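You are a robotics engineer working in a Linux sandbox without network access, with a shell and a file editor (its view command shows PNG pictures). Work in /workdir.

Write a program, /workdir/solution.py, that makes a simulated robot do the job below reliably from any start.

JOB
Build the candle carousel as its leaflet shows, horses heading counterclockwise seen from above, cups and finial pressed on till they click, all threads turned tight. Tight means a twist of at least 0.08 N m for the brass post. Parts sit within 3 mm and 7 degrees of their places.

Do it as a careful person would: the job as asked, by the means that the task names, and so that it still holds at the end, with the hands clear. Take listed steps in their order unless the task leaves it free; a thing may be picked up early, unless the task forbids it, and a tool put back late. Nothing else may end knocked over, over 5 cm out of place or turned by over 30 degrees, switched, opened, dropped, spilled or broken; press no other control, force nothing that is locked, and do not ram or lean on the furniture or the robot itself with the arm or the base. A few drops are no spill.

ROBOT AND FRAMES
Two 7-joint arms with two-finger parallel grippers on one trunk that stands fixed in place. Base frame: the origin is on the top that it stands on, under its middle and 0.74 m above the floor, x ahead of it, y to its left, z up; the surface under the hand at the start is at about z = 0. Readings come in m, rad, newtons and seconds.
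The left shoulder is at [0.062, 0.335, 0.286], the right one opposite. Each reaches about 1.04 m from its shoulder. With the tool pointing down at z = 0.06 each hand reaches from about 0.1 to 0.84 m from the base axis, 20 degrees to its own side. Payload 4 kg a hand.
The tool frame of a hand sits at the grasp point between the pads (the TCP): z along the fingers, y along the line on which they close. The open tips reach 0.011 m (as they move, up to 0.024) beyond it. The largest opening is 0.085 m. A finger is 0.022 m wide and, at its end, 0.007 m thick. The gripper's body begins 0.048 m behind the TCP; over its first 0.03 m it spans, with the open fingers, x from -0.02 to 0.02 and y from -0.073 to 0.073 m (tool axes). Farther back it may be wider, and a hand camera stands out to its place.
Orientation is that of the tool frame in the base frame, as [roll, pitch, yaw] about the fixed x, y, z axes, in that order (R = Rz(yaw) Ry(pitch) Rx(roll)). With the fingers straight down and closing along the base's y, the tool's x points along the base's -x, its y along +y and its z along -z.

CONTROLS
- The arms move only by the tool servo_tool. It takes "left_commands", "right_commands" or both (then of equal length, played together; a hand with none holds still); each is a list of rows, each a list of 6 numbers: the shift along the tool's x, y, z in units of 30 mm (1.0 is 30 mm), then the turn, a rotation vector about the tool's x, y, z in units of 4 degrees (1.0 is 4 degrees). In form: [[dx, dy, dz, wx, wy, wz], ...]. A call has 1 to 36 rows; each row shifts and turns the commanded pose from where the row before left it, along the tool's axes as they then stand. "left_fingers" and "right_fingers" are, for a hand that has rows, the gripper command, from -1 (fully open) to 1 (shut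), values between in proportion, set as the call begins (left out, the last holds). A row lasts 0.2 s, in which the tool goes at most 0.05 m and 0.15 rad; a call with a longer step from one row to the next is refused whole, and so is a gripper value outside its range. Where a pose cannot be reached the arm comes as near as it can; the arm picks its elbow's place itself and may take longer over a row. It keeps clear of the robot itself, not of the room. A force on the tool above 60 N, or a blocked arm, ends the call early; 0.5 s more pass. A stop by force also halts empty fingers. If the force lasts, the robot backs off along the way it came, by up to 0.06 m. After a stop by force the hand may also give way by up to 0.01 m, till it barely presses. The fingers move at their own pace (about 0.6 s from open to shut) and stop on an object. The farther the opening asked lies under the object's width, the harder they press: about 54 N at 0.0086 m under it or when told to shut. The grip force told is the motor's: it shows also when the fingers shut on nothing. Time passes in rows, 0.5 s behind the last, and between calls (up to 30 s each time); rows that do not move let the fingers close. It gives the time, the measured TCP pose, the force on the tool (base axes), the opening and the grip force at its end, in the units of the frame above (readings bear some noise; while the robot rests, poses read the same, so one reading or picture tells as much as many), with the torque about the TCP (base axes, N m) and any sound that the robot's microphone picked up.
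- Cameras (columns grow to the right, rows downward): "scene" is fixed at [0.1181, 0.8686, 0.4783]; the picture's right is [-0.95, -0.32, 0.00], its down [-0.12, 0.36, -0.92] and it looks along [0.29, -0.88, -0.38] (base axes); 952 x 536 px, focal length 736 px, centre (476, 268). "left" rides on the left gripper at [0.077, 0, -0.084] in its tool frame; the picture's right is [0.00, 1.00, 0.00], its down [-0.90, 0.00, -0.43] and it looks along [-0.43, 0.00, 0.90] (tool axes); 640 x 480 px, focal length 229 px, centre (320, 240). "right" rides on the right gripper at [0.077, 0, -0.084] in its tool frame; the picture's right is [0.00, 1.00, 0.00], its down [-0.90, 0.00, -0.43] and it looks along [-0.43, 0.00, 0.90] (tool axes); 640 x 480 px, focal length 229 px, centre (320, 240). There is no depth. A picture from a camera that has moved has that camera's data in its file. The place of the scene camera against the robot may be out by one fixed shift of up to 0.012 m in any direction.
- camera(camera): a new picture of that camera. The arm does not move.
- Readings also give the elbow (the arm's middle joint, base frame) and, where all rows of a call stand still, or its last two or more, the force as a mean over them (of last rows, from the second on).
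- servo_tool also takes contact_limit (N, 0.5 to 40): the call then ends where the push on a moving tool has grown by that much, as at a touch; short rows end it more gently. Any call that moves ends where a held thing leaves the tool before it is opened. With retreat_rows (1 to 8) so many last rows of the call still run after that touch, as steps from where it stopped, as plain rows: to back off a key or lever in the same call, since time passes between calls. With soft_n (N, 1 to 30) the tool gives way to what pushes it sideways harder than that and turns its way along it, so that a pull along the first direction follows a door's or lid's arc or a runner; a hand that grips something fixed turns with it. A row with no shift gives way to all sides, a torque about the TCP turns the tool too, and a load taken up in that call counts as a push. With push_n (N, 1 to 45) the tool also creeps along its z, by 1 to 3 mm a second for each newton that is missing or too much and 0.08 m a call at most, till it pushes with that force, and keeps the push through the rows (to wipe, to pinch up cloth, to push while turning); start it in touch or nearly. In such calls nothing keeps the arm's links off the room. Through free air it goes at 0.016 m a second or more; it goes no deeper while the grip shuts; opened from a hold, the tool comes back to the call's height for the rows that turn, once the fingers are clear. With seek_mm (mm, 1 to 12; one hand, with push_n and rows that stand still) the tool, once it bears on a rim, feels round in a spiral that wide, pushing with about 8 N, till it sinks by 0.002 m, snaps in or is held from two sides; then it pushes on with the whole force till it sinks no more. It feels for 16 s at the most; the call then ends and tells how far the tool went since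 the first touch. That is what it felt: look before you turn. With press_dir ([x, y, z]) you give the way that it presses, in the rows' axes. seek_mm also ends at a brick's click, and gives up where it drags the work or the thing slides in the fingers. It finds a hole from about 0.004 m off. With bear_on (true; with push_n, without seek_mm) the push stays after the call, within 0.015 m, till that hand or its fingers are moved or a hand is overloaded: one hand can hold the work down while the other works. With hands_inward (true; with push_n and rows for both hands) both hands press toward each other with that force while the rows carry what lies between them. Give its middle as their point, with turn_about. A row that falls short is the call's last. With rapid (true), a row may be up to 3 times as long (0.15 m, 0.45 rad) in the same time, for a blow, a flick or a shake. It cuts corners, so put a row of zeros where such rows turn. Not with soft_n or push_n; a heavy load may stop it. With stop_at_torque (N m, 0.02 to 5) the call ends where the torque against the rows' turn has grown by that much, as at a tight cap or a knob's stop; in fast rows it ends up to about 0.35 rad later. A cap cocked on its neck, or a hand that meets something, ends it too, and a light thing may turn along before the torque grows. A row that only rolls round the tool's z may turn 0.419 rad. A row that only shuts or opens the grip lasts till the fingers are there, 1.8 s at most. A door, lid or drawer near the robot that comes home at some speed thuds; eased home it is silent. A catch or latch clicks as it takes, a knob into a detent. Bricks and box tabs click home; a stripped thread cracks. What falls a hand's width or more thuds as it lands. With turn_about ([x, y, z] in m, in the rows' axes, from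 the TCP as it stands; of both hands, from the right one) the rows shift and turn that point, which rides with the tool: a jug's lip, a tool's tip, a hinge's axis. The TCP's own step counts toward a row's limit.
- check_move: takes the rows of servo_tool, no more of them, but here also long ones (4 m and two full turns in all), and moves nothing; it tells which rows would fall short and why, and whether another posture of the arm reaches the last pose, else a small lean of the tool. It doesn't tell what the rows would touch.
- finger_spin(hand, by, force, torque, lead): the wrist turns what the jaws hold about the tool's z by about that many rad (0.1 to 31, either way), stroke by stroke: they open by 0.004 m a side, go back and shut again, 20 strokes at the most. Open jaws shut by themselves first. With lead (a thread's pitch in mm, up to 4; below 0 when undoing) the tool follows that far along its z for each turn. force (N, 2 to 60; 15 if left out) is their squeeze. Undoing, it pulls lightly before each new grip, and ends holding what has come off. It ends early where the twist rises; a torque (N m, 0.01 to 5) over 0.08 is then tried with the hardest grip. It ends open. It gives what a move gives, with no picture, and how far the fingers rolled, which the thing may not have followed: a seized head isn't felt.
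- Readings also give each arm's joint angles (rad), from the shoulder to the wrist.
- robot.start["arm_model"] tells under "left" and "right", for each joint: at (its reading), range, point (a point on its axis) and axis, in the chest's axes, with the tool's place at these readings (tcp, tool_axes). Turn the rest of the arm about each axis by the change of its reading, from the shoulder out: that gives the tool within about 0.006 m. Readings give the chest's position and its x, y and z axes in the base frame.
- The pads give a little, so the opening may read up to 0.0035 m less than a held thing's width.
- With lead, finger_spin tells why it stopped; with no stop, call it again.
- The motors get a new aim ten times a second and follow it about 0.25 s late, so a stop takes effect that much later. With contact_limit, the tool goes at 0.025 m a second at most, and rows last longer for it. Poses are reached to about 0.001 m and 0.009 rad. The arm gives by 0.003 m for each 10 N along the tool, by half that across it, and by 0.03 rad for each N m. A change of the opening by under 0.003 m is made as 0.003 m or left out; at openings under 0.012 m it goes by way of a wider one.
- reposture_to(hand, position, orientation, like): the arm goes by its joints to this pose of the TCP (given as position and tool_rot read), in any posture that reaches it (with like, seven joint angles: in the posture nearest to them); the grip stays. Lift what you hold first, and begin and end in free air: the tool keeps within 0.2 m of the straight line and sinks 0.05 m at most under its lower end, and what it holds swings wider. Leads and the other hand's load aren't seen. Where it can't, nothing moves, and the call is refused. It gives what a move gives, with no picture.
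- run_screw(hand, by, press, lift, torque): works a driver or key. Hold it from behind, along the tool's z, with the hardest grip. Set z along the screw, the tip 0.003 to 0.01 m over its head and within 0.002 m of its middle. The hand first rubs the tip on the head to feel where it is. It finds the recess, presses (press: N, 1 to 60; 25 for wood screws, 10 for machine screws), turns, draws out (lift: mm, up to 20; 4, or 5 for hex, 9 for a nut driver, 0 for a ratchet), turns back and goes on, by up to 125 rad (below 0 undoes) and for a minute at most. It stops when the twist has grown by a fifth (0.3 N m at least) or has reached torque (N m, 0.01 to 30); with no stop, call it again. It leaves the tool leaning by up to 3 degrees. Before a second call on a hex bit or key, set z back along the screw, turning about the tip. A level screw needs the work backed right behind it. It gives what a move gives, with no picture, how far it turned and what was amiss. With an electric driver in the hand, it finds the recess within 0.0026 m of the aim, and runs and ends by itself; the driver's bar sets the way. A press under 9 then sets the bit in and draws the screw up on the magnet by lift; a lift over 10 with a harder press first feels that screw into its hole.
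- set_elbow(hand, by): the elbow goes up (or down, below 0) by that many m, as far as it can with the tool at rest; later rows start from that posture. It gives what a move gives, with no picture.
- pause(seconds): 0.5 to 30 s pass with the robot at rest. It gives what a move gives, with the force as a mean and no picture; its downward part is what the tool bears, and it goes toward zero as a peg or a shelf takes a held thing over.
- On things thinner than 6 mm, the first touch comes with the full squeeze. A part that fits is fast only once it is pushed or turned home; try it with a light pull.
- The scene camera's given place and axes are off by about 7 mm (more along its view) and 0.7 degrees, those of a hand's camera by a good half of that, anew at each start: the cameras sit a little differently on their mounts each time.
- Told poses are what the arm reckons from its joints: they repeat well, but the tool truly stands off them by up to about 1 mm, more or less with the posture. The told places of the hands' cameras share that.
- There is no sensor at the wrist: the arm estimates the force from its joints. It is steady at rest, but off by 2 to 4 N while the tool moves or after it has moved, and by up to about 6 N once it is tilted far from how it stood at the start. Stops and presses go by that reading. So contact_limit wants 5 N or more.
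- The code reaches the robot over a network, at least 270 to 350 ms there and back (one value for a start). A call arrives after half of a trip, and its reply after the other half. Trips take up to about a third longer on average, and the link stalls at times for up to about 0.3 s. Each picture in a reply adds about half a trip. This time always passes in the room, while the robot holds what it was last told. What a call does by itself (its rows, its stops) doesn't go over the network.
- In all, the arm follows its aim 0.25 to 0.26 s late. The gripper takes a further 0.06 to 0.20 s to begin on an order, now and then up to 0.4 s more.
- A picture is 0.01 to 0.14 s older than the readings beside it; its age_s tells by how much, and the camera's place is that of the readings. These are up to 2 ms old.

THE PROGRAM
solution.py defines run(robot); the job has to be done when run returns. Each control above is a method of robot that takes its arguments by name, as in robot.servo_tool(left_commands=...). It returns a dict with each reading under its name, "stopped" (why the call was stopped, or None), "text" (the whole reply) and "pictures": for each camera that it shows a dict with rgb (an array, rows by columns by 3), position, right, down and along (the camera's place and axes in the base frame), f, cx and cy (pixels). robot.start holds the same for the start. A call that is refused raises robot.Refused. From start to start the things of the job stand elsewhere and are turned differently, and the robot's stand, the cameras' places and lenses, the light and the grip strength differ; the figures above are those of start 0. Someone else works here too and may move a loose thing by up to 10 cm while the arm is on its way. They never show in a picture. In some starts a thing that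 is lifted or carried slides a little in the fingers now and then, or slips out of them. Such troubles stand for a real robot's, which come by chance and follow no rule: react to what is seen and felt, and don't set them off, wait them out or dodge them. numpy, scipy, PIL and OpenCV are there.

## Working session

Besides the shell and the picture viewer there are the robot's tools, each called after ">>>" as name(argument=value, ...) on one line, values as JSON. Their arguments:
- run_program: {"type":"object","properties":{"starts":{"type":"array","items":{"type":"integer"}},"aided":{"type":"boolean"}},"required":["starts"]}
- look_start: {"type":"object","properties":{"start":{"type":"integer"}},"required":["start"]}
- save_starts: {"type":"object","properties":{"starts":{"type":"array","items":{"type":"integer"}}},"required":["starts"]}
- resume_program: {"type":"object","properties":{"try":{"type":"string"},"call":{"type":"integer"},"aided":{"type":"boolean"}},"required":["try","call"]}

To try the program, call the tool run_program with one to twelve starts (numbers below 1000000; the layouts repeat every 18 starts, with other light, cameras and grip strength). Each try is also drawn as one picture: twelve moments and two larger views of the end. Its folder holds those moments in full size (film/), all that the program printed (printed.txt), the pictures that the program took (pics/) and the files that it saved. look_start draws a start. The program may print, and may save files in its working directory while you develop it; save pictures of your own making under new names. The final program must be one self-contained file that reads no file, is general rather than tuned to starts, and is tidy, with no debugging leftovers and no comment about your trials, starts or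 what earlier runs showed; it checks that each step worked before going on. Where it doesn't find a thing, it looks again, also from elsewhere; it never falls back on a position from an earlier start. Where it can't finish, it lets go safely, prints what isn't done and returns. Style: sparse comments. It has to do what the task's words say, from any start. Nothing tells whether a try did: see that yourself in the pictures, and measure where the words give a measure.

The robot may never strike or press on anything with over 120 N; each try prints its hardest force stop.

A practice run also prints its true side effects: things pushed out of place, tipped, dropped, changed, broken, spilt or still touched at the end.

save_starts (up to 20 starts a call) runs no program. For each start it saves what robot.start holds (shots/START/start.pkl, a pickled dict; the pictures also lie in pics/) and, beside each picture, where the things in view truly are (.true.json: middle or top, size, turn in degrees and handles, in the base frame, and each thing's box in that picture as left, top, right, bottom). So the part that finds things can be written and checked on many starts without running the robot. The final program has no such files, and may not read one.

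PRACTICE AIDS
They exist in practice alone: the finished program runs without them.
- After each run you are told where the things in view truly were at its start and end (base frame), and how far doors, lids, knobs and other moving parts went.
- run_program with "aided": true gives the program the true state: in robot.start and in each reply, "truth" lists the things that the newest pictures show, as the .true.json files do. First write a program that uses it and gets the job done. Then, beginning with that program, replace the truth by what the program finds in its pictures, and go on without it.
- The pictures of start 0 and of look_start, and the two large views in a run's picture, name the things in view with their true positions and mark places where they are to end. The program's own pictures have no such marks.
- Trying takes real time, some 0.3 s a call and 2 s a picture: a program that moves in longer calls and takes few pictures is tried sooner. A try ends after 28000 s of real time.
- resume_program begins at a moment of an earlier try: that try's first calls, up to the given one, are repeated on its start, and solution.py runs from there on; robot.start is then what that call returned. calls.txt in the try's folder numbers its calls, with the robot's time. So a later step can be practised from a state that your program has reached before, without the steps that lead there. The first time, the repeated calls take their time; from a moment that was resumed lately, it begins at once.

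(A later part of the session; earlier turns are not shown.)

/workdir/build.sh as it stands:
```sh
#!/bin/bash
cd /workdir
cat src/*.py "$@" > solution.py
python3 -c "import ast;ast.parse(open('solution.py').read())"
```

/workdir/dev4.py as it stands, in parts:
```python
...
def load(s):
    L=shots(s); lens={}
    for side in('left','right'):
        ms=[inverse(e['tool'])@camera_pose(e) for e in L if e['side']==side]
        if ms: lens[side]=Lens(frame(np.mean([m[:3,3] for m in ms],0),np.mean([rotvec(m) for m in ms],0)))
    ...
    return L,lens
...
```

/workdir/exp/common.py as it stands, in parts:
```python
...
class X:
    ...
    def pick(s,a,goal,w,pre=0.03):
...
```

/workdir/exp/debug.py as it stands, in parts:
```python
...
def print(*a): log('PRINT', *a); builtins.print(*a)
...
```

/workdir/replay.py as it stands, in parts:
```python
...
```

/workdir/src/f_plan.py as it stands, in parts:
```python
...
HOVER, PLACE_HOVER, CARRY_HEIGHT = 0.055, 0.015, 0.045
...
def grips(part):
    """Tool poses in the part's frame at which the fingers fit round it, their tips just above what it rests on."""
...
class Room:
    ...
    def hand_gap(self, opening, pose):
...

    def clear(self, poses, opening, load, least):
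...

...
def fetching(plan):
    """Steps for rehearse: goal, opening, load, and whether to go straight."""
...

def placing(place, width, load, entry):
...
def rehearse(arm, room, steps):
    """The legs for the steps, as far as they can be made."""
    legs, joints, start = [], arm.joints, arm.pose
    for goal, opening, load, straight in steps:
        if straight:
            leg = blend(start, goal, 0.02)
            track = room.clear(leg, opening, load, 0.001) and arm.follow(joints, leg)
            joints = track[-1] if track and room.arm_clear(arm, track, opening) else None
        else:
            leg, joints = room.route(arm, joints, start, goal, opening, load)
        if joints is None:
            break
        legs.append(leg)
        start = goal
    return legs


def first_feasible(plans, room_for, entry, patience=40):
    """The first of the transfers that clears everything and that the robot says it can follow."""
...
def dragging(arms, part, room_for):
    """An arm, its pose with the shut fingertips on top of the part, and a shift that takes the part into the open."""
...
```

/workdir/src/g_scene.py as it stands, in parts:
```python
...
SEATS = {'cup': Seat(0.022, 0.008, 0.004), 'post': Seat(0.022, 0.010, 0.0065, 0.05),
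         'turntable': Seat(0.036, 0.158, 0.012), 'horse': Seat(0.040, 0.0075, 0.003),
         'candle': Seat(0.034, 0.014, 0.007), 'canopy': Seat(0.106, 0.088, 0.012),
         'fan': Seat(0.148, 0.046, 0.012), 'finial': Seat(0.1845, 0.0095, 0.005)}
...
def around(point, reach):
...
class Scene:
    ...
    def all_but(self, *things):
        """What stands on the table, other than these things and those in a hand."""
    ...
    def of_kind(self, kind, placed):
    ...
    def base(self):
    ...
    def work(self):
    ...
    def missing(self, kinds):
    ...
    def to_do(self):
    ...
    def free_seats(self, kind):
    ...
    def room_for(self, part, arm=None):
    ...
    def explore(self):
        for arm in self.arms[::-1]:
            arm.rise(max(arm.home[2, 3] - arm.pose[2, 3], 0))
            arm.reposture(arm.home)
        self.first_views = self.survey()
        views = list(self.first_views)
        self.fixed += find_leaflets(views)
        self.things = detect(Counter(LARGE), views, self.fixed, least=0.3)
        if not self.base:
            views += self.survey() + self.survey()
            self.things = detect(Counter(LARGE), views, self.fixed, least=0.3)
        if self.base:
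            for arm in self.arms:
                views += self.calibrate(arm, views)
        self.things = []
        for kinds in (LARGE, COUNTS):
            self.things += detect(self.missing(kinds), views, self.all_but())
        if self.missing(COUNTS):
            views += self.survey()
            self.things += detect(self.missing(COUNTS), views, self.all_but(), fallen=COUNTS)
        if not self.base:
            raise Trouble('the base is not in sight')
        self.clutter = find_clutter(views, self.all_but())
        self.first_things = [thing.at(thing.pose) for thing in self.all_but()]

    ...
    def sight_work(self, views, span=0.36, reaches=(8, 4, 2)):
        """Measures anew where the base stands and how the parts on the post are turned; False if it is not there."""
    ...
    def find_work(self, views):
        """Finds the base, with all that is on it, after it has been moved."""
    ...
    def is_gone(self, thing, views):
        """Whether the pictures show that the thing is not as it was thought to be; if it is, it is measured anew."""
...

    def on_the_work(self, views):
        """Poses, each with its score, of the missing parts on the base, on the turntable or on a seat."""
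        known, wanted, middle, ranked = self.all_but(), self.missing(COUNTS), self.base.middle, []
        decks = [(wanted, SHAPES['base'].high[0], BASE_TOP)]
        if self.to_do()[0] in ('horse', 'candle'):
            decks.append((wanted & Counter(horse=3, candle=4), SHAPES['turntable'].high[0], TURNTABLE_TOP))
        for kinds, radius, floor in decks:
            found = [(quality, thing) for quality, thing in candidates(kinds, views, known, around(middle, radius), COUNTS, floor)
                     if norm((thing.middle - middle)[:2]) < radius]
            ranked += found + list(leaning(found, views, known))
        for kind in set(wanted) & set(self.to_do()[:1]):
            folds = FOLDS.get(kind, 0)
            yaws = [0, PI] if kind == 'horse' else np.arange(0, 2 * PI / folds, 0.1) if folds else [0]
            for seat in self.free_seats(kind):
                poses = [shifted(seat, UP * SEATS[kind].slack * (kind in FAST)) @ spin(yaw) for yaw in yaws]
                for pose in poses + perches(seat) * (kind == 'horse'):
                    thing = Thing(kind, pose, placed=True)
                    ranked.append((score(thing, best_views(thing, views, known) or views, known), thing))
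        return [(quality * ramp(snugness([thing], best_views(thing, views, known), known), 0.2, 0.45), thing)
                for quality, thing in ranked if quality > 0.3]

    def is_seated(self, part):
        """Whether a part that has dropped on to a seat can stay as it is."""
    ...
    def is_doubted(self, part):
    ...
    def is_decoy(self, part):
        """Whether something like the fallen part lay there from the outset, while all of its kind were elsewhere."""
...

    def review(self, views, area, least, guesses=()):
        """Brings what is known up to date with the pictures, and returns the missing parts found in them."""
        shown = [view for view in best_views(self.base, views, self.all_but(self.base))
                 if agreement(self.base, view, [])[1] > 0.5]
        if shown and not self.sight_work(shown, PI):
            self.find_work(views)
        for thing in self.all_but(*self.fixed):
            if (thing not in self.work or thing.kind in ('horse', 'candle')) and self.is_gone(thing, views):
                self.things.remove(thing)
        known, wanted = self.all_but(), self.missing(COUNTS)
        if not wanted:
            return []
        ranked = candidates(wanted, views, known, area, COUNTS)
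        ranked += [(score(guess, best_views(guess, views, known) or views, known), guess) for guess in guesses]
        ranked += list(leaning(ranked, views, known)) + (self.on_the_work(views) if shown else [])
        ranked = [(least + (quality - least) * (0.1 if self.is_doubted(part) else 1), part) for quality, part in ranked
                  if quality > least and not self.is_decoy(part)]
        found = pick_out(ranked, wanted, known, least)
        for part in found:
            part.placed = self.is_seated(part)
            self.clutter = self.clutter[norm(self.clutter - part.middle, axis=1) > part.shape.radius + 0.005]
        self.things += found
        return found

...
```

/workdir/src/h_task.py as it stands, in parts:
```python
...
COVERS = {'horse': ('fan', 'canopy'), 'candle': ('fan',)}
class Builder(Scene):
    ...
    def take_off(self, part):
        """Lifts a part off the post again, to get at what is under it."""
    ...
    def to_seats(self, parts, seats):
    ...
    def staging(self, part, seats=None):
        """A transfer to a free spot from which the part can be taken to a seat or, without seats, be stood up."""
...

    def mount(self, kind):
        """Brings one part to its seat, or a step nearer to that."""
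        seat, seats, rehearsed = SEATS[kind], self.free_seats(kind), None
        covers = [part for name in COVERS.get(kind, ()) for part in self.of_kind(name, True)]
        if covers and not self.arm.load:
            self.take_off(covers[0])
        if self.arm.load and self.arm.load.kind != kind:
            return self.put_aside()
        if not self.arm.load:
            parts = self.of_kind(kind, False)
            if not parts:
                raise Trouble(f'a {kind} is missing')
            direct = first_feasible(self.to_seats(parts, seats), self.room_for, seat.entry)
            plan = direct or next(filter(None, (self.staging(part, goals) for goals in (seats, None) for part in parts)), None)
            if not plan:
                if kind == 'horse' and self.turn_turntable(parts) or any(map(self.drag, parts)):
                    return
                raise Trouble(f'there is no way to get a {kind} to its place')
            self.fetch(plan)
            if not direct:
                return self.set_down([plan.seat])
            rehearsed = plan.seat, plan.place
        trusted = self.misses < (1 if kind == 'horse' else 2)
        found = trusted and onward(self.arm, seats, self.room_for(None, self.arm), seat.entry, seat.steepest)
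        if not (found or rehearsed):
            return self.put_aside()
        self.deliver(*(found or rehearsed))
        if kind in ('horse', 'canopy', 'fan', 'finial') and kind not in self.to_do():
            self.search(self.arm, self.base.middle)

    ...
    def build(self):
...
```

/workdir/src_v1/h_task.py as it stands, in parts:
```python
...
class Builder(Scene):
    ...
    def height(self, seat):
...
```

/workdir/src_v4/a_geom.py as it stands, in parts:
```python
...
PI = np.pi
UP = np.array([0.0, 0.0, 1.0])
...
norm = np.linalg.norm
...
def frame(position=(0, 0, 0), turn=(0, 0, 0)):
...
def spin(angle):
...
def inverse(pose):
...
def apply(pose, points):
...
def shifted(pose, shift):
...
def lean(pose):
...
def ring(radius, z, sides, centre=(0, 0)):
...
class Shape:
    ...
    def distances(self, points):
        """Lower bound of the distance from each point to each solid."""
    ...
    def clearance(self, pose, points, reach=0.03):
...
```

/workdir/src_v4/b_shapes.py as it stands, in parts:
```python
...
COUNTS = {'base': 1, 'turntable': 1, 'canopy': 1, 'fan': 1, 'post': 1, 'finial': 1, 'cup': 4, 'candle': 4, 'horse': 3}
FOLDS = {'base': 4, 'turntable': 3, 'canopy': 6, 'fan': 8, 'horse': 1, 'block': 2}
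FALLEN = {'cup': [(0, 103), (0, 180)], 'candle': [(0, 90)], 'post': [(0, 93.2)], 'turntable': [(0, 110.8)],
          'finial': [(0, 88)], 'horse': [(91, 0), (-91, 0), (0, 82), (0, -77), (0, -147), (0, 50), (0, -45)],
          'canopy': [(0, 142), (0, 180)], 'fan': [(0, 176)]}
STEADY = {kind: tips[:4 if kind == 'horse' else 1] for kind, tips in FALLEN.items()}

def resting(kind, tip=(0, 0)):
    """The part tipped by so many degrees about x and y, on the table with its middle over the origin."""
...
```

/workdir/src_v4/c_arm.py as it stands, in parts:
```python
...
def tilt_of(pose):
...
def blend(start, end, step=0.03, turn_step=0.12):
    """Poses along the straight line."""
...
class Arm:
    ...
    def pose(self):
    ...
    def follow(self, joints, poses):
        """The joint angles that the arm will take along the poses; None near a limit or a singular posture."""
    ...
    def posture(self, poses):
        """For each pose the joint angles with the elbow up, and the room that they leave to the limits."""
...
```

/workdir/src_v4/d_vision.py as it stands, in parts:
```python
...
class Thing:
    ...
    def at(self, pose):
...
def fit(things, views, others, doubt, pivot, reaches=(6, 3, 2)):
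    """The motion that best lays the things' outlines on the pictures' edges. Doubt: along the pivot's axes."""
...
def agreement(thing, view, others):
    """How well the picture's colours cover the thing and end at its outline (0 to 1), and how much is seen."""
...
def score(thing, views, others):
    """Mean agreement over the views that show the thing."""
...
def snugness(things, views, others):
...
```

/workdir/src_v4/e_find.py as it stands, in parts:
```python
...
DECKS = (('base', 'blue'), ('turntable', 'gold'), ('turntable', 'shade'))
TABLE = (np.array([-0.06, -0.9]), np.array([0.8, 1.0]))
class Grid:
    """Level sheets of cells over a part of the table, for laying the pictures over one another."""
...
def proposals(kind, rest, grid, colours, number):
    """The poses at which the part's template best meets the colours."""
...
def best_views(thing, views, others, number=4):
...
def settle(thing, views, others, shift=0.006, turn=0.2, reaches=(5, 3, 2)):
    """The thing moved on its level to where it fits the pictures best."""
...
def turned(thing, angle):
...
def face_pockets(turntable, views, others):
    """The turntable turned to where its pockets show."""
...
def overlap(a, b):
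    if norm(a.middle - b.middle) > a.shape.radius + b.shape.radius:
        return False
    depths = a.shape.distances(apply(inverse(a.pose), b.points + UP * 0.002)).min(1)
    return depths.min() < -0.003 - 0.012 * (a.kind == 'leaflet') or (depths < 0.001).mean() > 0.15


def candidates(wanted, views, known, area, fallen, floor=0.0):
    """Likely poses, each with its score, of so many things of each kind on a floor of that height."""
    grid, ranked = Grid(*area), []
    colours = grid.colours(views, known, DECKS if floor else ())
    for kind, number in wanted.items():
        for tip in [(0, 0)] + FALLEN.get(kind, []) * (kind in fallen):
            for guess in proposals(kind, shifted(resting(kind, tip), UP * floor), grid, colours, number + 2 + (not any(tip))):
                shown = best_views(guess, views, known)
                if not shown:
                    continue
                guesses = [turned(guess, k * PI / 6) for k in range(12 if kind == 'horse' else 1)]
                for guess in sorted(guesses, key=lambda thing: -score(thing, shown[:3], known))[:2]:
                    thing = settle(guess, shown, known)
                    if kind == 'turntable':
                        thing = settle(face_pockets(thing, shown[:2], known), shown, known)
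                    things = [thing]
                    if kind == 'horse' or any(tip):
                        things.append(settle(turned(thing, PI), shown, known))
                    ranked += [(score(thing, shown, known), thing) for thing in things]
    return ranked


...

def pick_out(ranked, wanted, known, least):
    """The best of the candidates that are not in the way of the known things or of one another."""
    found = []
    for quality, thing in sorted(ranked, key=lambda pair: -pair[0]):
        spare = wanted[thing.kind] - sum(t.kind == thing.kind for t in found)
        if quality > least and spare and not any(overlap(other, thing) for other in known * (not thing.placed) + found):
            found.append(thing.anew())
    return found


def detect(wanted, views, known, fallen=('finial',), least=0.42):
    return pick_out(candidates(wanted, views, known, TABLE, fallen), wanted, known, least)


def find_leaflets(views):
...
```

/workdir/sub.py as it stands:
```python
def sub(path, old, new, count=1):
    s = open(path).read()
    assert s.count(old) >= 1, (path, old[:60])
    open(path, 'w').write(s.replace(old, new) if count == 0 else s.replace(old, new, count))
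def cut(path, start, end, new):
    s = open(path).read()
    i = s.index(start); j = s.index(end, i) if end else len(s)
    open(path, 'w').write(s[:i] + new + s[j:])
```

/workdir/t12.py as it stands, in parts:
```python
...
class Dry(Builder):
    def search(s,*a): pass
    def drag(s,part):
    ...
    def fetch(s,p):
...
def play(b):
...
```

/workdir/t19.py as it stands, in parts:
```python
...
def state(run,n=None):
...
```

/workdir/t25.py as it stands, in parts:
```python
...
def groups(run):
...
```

View /workdir/v/a.png

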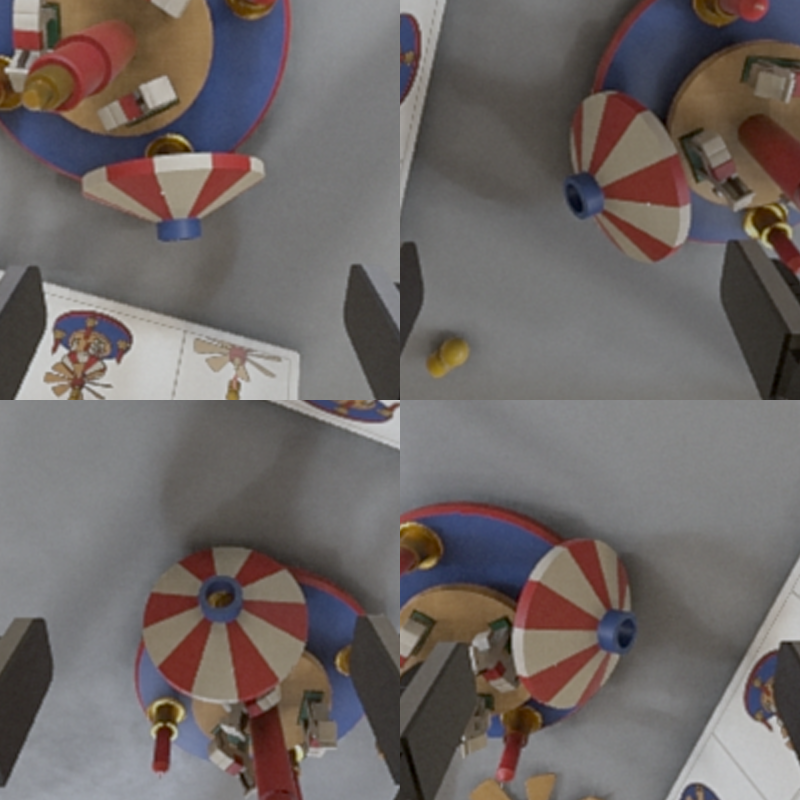

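```bash
cd /workdir; export OMP_NUM_THREADS=1 OPENBLAS_NUM_THREADS=1; cp -r src src_v5
python - <<'EOF'
from sub import *
f='src/b_shapes.py'
sub(f,"STEADY = {","PROPPED = {kind: [(0, tip) for tip in range(30, 160, 25)] for kind in ('turntable', 'canopy', 'fan')}\nSTEADY = {")
f='src/e_find.py'
cut(f,"def candidates(","def pick_out(",'''def variants(guess):
    """The guess in the turns that its template does not tell apart."""
    if guess.kind == 'horse':
        return [turned(guess, k * PI / 6) for k in range(12)]
    if guess.kind in ('canopy', 'fan') and lean(guess.pose) > 0.1:
        return [guess.at(guess.pose @ spin(k * PI / 2 / FOLDS[guess.kind])) for k in range(4)]
    return [guess]


def candidates(wanted, views, known, area, tips, floor=0.0):
    """Likely poses, each with its score, of so many things of each kind, upright or tipped, on a floor of that height."""
    grid, ranked = Grid(*area), []
    colours = grid.colours(views, known, DECKS if floor else ())
    for kind, number in wanted.items():
        for tip in [(0, 0)] + tips.get(kind, []):
            rest = shifted(resting(kind, tip), UP * floor)
            for proposal in proposals(kind, rest, grid, colours, number + 2 + (not any(tip))):
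                shown = best_views(proposal, views, known)
                if not shown:
                    continue
                for guess in sorted(variants(proposal), key=lambda thing: -score(thing, shown[:3], known))[:2]:
                    thing = settle(guess, shown, known)
                    if kind == 'turntable':
                        thing = settle(face_pockets(thing, shown[:2], known), shown, known)
                    things = [thing]
                    if kind == 'horse' or any(tip):
                        things.append(settle(turned(thing, PI), shown, known))
                    ranked += [(score(thing, shown, known), thing) for thing in things]
    return ranked


def leaning(ranked, views, known, gain=0.1):
    """The best few candidates again, where they fit the pictures better by that gain propped on a known thing."""
    def propped(thing, gap):
        return any(other.shape.clearance(other.pose, thing.points) < gap for other in known)

    best = [thing for _, thing in sorted(ranked, key=lambda pair: -pair[0])[:6] if propped(thing, 0.012)]
    for thing in best[:4]:
        shown = best_views(thing, views, known)
        tipped = [thing.at(frame(thing.middle, turn) @ frame(-thing.middle) @ thing.pose)
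                  for turn in [(0, 0, 0), *ring(0.35, 0, 8), *ring(0.7, 0, 8)]]
        tipped = [guess.at(shifted(guess.pose, UP * (thing.bottom - guess.bottom))) for guess in tipped]
        for guess in sorted(tipped, key=lambda guess: -score(guess, shown, known))[:3]:
            motion = fit([guess], shown, known, [0.005] * 3 + [0.25] * 3, frame(guess.middle), (9, 6, 4, 2))
            free = guess.at(motion @ guess.pose)
            if (propped(free, 0.005) and free.bottom > -0.003
                    and snugness([free], shown, known) > snugness([thing], shown, known) + gain):
                yield score(free, shown, known), free


''')
sub(f,'''def detect(wanted, views, known, fallen=('finial',), least=0.42):
    return pick_out(candidates(wanted, views, known, TABLE, fallen), wanted, known, least)
''','''def detect(wanted, views, known, fallen=('finial',), least=0.42):
    tips = {kind: FALLEN[kind] for kind in fallen}
    return pick_out(candidates(wanted, views, known, TABLE, tips), wanted, known, least)
''')
f='src/g_scene.py'
sub(f,"self.all_but(), fallen=COUNTS)","self.all_but(), fallen=FALLEN)")
sub(f,"around(middle, radius), COUNTS, floor)","around(middle, radius), FALLEN, floor)")
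sub(f,"ranked = candidates(wanted, views, known, area, COUNTS)","ranked = candidates(wanted, views, known, area, FALLEN)")
sub(f,'''        for kind in set(wanted) & set(self.to_do()[:1]):
''','''        for kind in set(wanted) & set(PROPPED):
            ranked += leaning(candidates({kind: 1}, views, known, around(middle, 0.2), PROPPED), views, known, 0)
        for kind in set(wanted) & set(self.to_do()[:1]):
''')
EOF
python t25.py 028_start85 canopy 550 640
```

```text
553 4 true [0.414, 0.136, 0.06] -62.0 58 d 0.30 [([0.415, 0.136, 0.06], 32, 58, 0.77, 0.83)] 92s
600 4 true [0.414, 0.136, 0.06] -62.0 58 d 0.36 [([0.415, 0.135, 0.061], 101, 58, 0.74, 0.76)] 94s
```

```bash
cd /workdir; export OMP_NUM_THREADS=1 OPENBLAS_NUM_THREADS=1
python - <<'EOF'
from sub import *
f='src/g_scene.py'
sub(f,'''    def on_the_work(self, views):
        """Poses, each with its score, of the missing parts on the base, on the turntable or on a seat."""
        known, wanted, middle, ranked = self.all_but(), self.missing(COUNTS), self.base.middle, []
''','''    def on_the_work(self, wanted, views):
        """Poses, each with its score, of the wanted parts on or against the work, or on a seat."""
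        known, middle, ranked = self.all_but(), self.base.middle, []
''')
cut(f,"    def review(","    def search(",'''    def showing_base(self, views):
        return [view for view in best_views(self.base, views, self.all_but(self.base))
                if agreement(self.base, view, [])[1] > 0.5]

    def locate(self, wanted, views, area, least, guesses):
        """Takes in, and returns, those of the wanted parts that the pictures show."""
        if not wanted:
            return []
        known = self.all_but()
        ranked = candidates(wanted, views, known, area, FALLEN)
        ranked += [(score(guess, best_views(guess, views, known) or views, known), guess) for guess in guesses]
        ranked += list(leaning(ranked, views, known))
        if self.showing_base(views):
            ranked += self.on_the_work(wanted, views)
        ranked = [(least + (quality - least) * (0.1 if self.is_doubted(part) else 1), part) for quality, part in ranked
                  if quality > least and not self.is_decoy(part)]
        found = pick_out(ranked, wanted, known, least)
        for part in found:
            part.placed = self.is_seated(part)
            self.clutter = self.clutter[norm(self.clutter - part.middle, axis=1) > part.shape.radius + 0.005]
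        self.things += found
        return found

    def review(self, views, area, least, guesses=()):
        """Brings what is known up to date with the pictures, and returns the missing parts found in them."""
        shown = self.showing_base(views)
        if shown and not self.sight_work(shown, PI):
            self.find_work(views)
        wide = self.locate(self.missing(PROPPED), views, area, least, guesses)
        for thing in self.all_but(*self.fixed, *wide):
            if (thing not in self.work or thing.kind in ('horse', 'candle')) and self.is_gone(thing, views):
                self.things.remove(thing)
        return wide + self.locate(self.missing(COUNTS), views, area, least, guesses)

''')
f='src/h_task.py'
sub(f,'''    def mount(self, kind):
        """Brings one part to its seat, or a step nearer to that."""
        seat, seats, rehearsed = SEATS[kind], self.free_seats(kind), None
        covers = [part for name in COVERS.get(kind, ()) for part in self.of_kind(name, True)]
        if covers and not self.arm.load:
            self.take_off(covers[0])
''','''    def clear_way(self, kind):
        """Takes up a later part that is in the way of this kind, on the post or fallen against the work."""
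        for name in COVERS.get(kind, ()):
            for part in self.of_kind(name, True):
                return self.take_off(part)
        for name in set(PROPPED) - {kind}:
            for part in self.of_kind(name, False):
                against = lean(part.pose) > 0.1 and norm((part.middle - self.base.middle)[:2]) < 0.15
                plan = against and self.staging(part, self.seats(name))
                if plan:
                    return self.fetch(plan)

    def mount(self, kind):
        """Brings one part to its seat, or a step nearer to that."""
        seat, seats, rehearsed = SEATS[kind], self.free_seats(kind), None
        if not self.arm.load:
            self.clear_way(kind)
''')
EOF
cat > t30.py <<'EOF'
# replay one search group, then let the dry planner go on from what was found
from t25 import *
from t12 import play
run,kind=sys.argv[1:3]; n=int(sys.argv[3]); b=state(run)
g=[g for g in groups(run) if g[0]['n']==n][0]
views=[build(e)[0] for e in g]; b.things=build(g[0])[1]; t0=time.time()
f=b.review(views,around(b.base.middle,.3),.42)
print([(t.kind,t.placed,np.round(t.middle,3).tolist(),round(np.degrees(lean(t.pose)))) for t in f],b.missing(COUNTS),b.to_do(),'%.0fs'%(time.time()-t0),flush=True)
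play(b); print(b.out)
EOF
python t30.py 028_start85 canopy 553
```

```text
[('canopy', False, [0.415, 0.136, 0.06], 58)] Counter({'candle': 1, 'horse': 1}) ['horse', 'candle', 'canopy', 'fan', 'finial'] 138sTraceback (most recent call last):
  File "/workdir/t12.py", line 43, in play
    try: b.mount(kind)
         ~~~~~~~^^^^^^
  File "/workdir/src/h_task.py", line 262, in mount
    raise Trouble(f'a {kind} is missing')
dev.Trouble: a horse is missing

During handling of the above exception, another exception occurred:

Traceback (most recent call last):
  File "/workdir/t30.py", line 9, in <module>
    play(b); print(b.out)
    ~~~~^^^
  File "/workdir/t12.py", line 45, in play
    part=b.of_kind(kind,False)[0]; b.out.append(f'**{e} {np.round(part.pose[:2,3],2)}'); part.pose=b.free_seats(kind)[0]; part.placed=True
         ~~~~~~~~~~~~~~~~~~~~~^^^
IndexError: list index out of range
```

```bash
cd /workdir; export OMP_NUM_THREADS=1 OPENBLAS_NUM_THREADS=1
cat > t31.py <<'EOF'
from t25 import *
run='028_start85'; b=state(run)
g=[g for g in groups(run) if g[0]['n']==553][0]
views=[build(e)[0] for e in g]; b.things=build(g[0])[1]
if not os.path.exists('v/can.pkl'):
    f=b.locate(b.missing(PROPPED),views,around(b.base.middle,.3),.42,()); pickle.dump(f[0].pose,open('v/can.pkl','wb'))
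else: b.things.append(Thing('canopy',pickle.load(open('v/can.pkl','rb'))))
can=b.of_kind('canopy',False)[0]
for t in b.work:
    if t.kind in('horse','candle'):
        o=b.all_but(t); print(t.kind,np.round(t.middle,3),[np.round(agreement(t,v,o),2).tolist() for v in views],b.is_gone(t,views))
G=list(grips(can)); print(len(G),[round(np.degrees(tilt_of(g.pose))*np.sign(g.pose[2,0])) for g in G])
t0=time.time(); P=b.to_seats([can],b.seats('canopy')); print(len(P),time.time()-t0)
p=first_feasible(P,b.room_for,SEATS['canopy'].entry); print(p and (p.arm.side,np.degrees(tilt_of(p.pick)),np.degrees(tilt_of(p.place))),time.time()-t0)
p=b.staging(can,b.seats('canopy')); print(p and (p.arm.side,np.degrees(tilt_of(p.pick)),np.degrees(tilt_of(p.place))),time.time()-t0)
print(dragging(b.arms,can,b.room_for))
EOF
python t31.py
```

```text
Traceback (most recent call last):
  File "/workdir/t31.py", line 6, in <module>
    f=b.locate(b.missing(PROPPED),views,around(b.base.middle,.3),.42,()); pickle.dump(f[0].pose,open('v/can.pkl','wb'))
                                                                                      ~^^^
IndexError: list index out of range
```

```bash
cd /workdir; export OMP_NUM_THREADS=1 OPENBLAS_NUM_THREADS=1
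cat > t32.py <<'EOF'
from t25 import *
run='028_start85'; b=state(run)
g=[g for g in groups(run) if g[0]['n']==553][0]
views=[build(e)[0] for e in g]; b.things=build(g[0])[1]; known=b.all_but(); t0=time.time()
C=candidates({'canopy':1},views,known,around(b.base.middle,.2),PROPPED); print(time.time()-t0)
for q,t in sorted(C,key=lambda p:-p[0])[:6]: print('%.2f'%q,np.round(t.middle,3),round(np.degrees(lean(t.pose))))
for q,t in leaning(C,views,known,0):
    print('L %.2f'%q,np.round(t.middle,3),round(np.degrees(lean(t.pose))),'snug %.2f'%snugness([t],views,known),[(o.kind,round(1000*o.shape.distances(apply(inverse(o.pose),t.points+UP*.002)).min(),1)) for o in known if overlap(o,t)])
    if q>.6: pickle.dump(t.pose,open('v/can.pkl','wb'))
print(time.time()-t0)
EOF
python t32.py
```

```text
15.133001804351807
0.71 [0.415 0.135 0.06 ] 55
0.49 [0.416 0.133 0.06 ] 55
0.47 [0.411 0.133 0.061] 80
0.25 [0.41  0.134 0.061] 80
0.18 [0.422 0.138 0.047] 30
0.15 [0.421 0.138 0.047] 30
L 0.77 [0.415 0.136 0.06 ] 58 snug 0.83 [('candle', np.float32(-4.2))]
L 0.77 [0.415 0.136 0.06 ] 58 snug 0.83 [('candle', np.float32(-4.2))]
L 0.77 [0.415 0.136 0.06 ] 58 snug 0.83 [('candle', np.float32(-4.2))]
L 0.77 [0.415 0.136 0.06 ] 58 snug 0.83 [('candle', np.float32(-4.3))]
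L 0.77 [0.415 0.136 0.06 ] 57 snug 0.83 [('candle', np.float32(-4.3))]
L 0.77 [0.415 0.136 0.06 ] 58 snug 0.83 [('candle', np.float32(-4.3))]
L 0.77 [0.415 0.136 0.06 ] 58 snug 0.83 [('candle', np.float32(-4.2))]
L 0.77 [0.415 0.136 0.06 ] 58 snug 0.83 [('candle', np.float32(-4.2))]
L 0.77 [0.415 0.136 0.06 ] 58 snug 0.83 [('candle', np.float32(-4.2))]
L 0.77 [0.415 0.136 0.06 ] 58 snug 0.83 [('candle', np.float32(-4.2))]
L 0.77 [0.415 0.136 0.06 ] 58 snug 0.83 [('candle', np.float32(-4.2))]
L 0.77 [0.415 0.136 0.06 ] 58 snug 0.83 [('candle', np.float32(-4.3))]
22.469467639923096
```

```bash
cd /workdir; export OMP_NUM_THREADS=1 OPENBLAS_NUM_THREADS=1
python - <<'EOF'
from sub import *
sub('src/e_find.py',"    return depths.min() < -0.003 - 0.012 * (a.kind == 'leaflet') or (depths < 0.001).mean() > 0.15",
"    allowed = 0.015 if a.kind == 'leaflet' or b.kind in PROPPED else 0.003\n    return depths.min() < -allowed or (depths < 0.001).mean() > 0.15")
EOF
python t31.py
```

```text
candle [0.267 0.018 0.06 ] [[0.63, 0.87], [0.78, 0.81], [0.76, 0.11], [0.72, 0.7]] False
candle [0.398 0.124 0.06 ] [[0.0, 0.0], [0.0, 0.0], [0.0, 0.0], [0.0, 0.0]] False
candle [0.385 0.005 0.06 ] [[0.73, 0.83], [0.73, 0.88], [0.0, 0.0], [0.69, 0.79]] False
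horse [0.344 0.034 0.068] [[0.66, 0.75], [0.58, 0.93], [0.46, 0.89], [0.39, 0.36]] False
horse [0.36  0.099 0.068] [[0.13, 0.95], [0.05, 0.95], [0.44, 0.28], [0.3, 0.68]] True
horse [0.295 0.081 0.068] [[0.55, 1.0], [0.45, 0.32], [0.33, 0.8], [0.46, 0.84]] False
candle [0.28  0.136 0.06 ] [[0.61, 0.94], [0.74, 0.58], [0.8, 0.79], [0.71, 0.82]] False
5 [-20, -10, 0, 10, 20]
46 0.5354759693145752
None 0.6567263603210449
None 3.902031183242798
(<dev.Arm object at 0x7f9196d63b60>, array([[ 8.66025404e-01,  5.00000000e-01,  6.12323400e-17,
         4.17180047e-01],
       [ 5.00000000e-01, -8.66025404e-01, -1.06057524e-16,
         1.35985125e-01],
       [ 0.00000000e+00,  1.22464680e-16, -1.00000000e+00,
         1.02345099e-01],
       [ 0.00000000e+00,  0.00000000e+00,  0.00000000e+00,
         1.00000000e+00]]), array([0.05656854, 0.05656854, 0.        ]))
```

```bash
cd /workdir; export OMP_NUM_THREADS=1 OPENBLAS_NUM_THREADS=1
cat >> t31.py <<'EOF'
seen=set()
for plan in P:
    if (plan.arm,id(plan.pick)) in seen: continue
    seen.add((plan.arm,id(plan.pick)))
    room=b.room_for(plan.part,plan.arm); r=[]
    for slant in (0,.6,-.6):
        plan=plan._replace(hover=HOVER*(UP+slant*np.cross(plan.pick[:3,1],UP))); st=fetching(plan)
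        r.append(len(rehearse(plan.arm,room,st+placing(plan.place,plan.width,st[-1][2],.088))))
    print(plan.arm.side,round(np.degrees(tilt_of(plan.pick))),np.round(plan.pick[:3,2],2),round(plan.charge,1),r,np.round(plan.arm.posture(plan.pick)[1],2))
EOF
python t31.py | tail -n +17
```

```text
         1.02345099e-01],
       [ 0.00000000e+00,  0.00000000e+00,  0.00000000e+00,
         1.00000000e+00]]), array([0.05656854, 0.05656854, 0.        ]))
left 38 [-0.56 -0.27 -0.79] 3.4 [2, 2, 2] [0.61]
left 38 [-0.56 -0.27 -0.79] 4.1 [2, 2, 2] [0.37]
```

```bash
cd /workdir; export OMP_NUM_THREADS=1 OPENBLAS_NUM_THREADS=1
cat >> t31.py <<'EOF'
print('----')
plan=P[0]; room=b.room_for(plan.part,plan.arm)
for slant in (0,.6,-.6):
    plan=plan._replace(hover=HOVER*(UP+slant*np.cross(plan.pick[:3,1],UP))); st=fetching(plan); load=st[-1][2]
    for pose in [plan.pick]+blend(plan.pick,st[-1][0],.02):
        print(slant,round(room.hand_gap(plan.width,pose)*1000,1),[(o.kind,round(1000*float(load.shape.clearance(pose@load.pose,o.points)),1)) for o in b.all_but(can) if load.shape.clearance(pose@load.pose,o.points)<.004],round(1000*float(load.shape.clearance(pose@load.pose,b.clutter)),1))
EOF
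python t31.py | sed -n '/----/,$p'
```

```text
----
0 11.3 [('base', -1.8), ('cup', -0.5), ('candle', -7.2)] 30.0
0 14.3 [('cup', 3.4), ('candle', -4.5)] 30.0
0 24.2 [('candle', 1.9)] 30.0
0 30.0 [] 30.0
0.6 11.3 [('base', -1.8), ('cup', -0.5), ('candle', -7.2)] 30.0
0.6 7.4 [('base', -1.6), ('cup', -4.7), ('candle', -4.0)] 30.0
0.6 11.3 [('cup', -5.4), ('candle', -6.4)] 30.0
0.6 17.0 [('cup', -4.3), ('candle', -8.2)] 30.0
0.6 22.8 [('candle', -8.5)] 30.0
-0.6 11.3 [('base', -1.8), ('cup', -0.5), ('candle', -7.2)] 30.0
-0.6 13.2 [('candle', -5.4)] 30.0
-0.6 12.5 [] 30.0
-0.6 14.5 [] 30.0
-0.6 16.4 [] 30.0
```

```bash
cd /workdir; export OMP_NUM_THREADS=1 OPENBLAS_NUM_THREADS=1
python - <<'EOF'
from sub import *
sub('src/f_plan.py','''            track = room.clear(leg, opening, load, 0.001) and arm.follow(joints, leg)
''','''            clear = room.clear(leg[:1], opening, None, 0.001) and room.clear(leg[1:], opening, load, 0.001)
            track = clear and arm.follow(joints, leg)
''')
EOF
python t31.py | sed -n '8,12p'
```

```text
5 [-20, -10, 0, 10, 20]
46 0.5459959506988525
('left', np.float64(38.15961208863258), np.float64(19.99999999999998)) 0.7438368797302246
('left', np.float64(38.15961208863258), np.float64(20.000000000000004)) 1.485884428024292
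(<dev.Arm object at 0x7ff848077b60>, array([[ 8.66025404e-01,  5.00000000e-01,  6.12323400e-17,
```

```bash
cd /workdir; ./build.sh exp/debug.py
```

```text
(no output)
```

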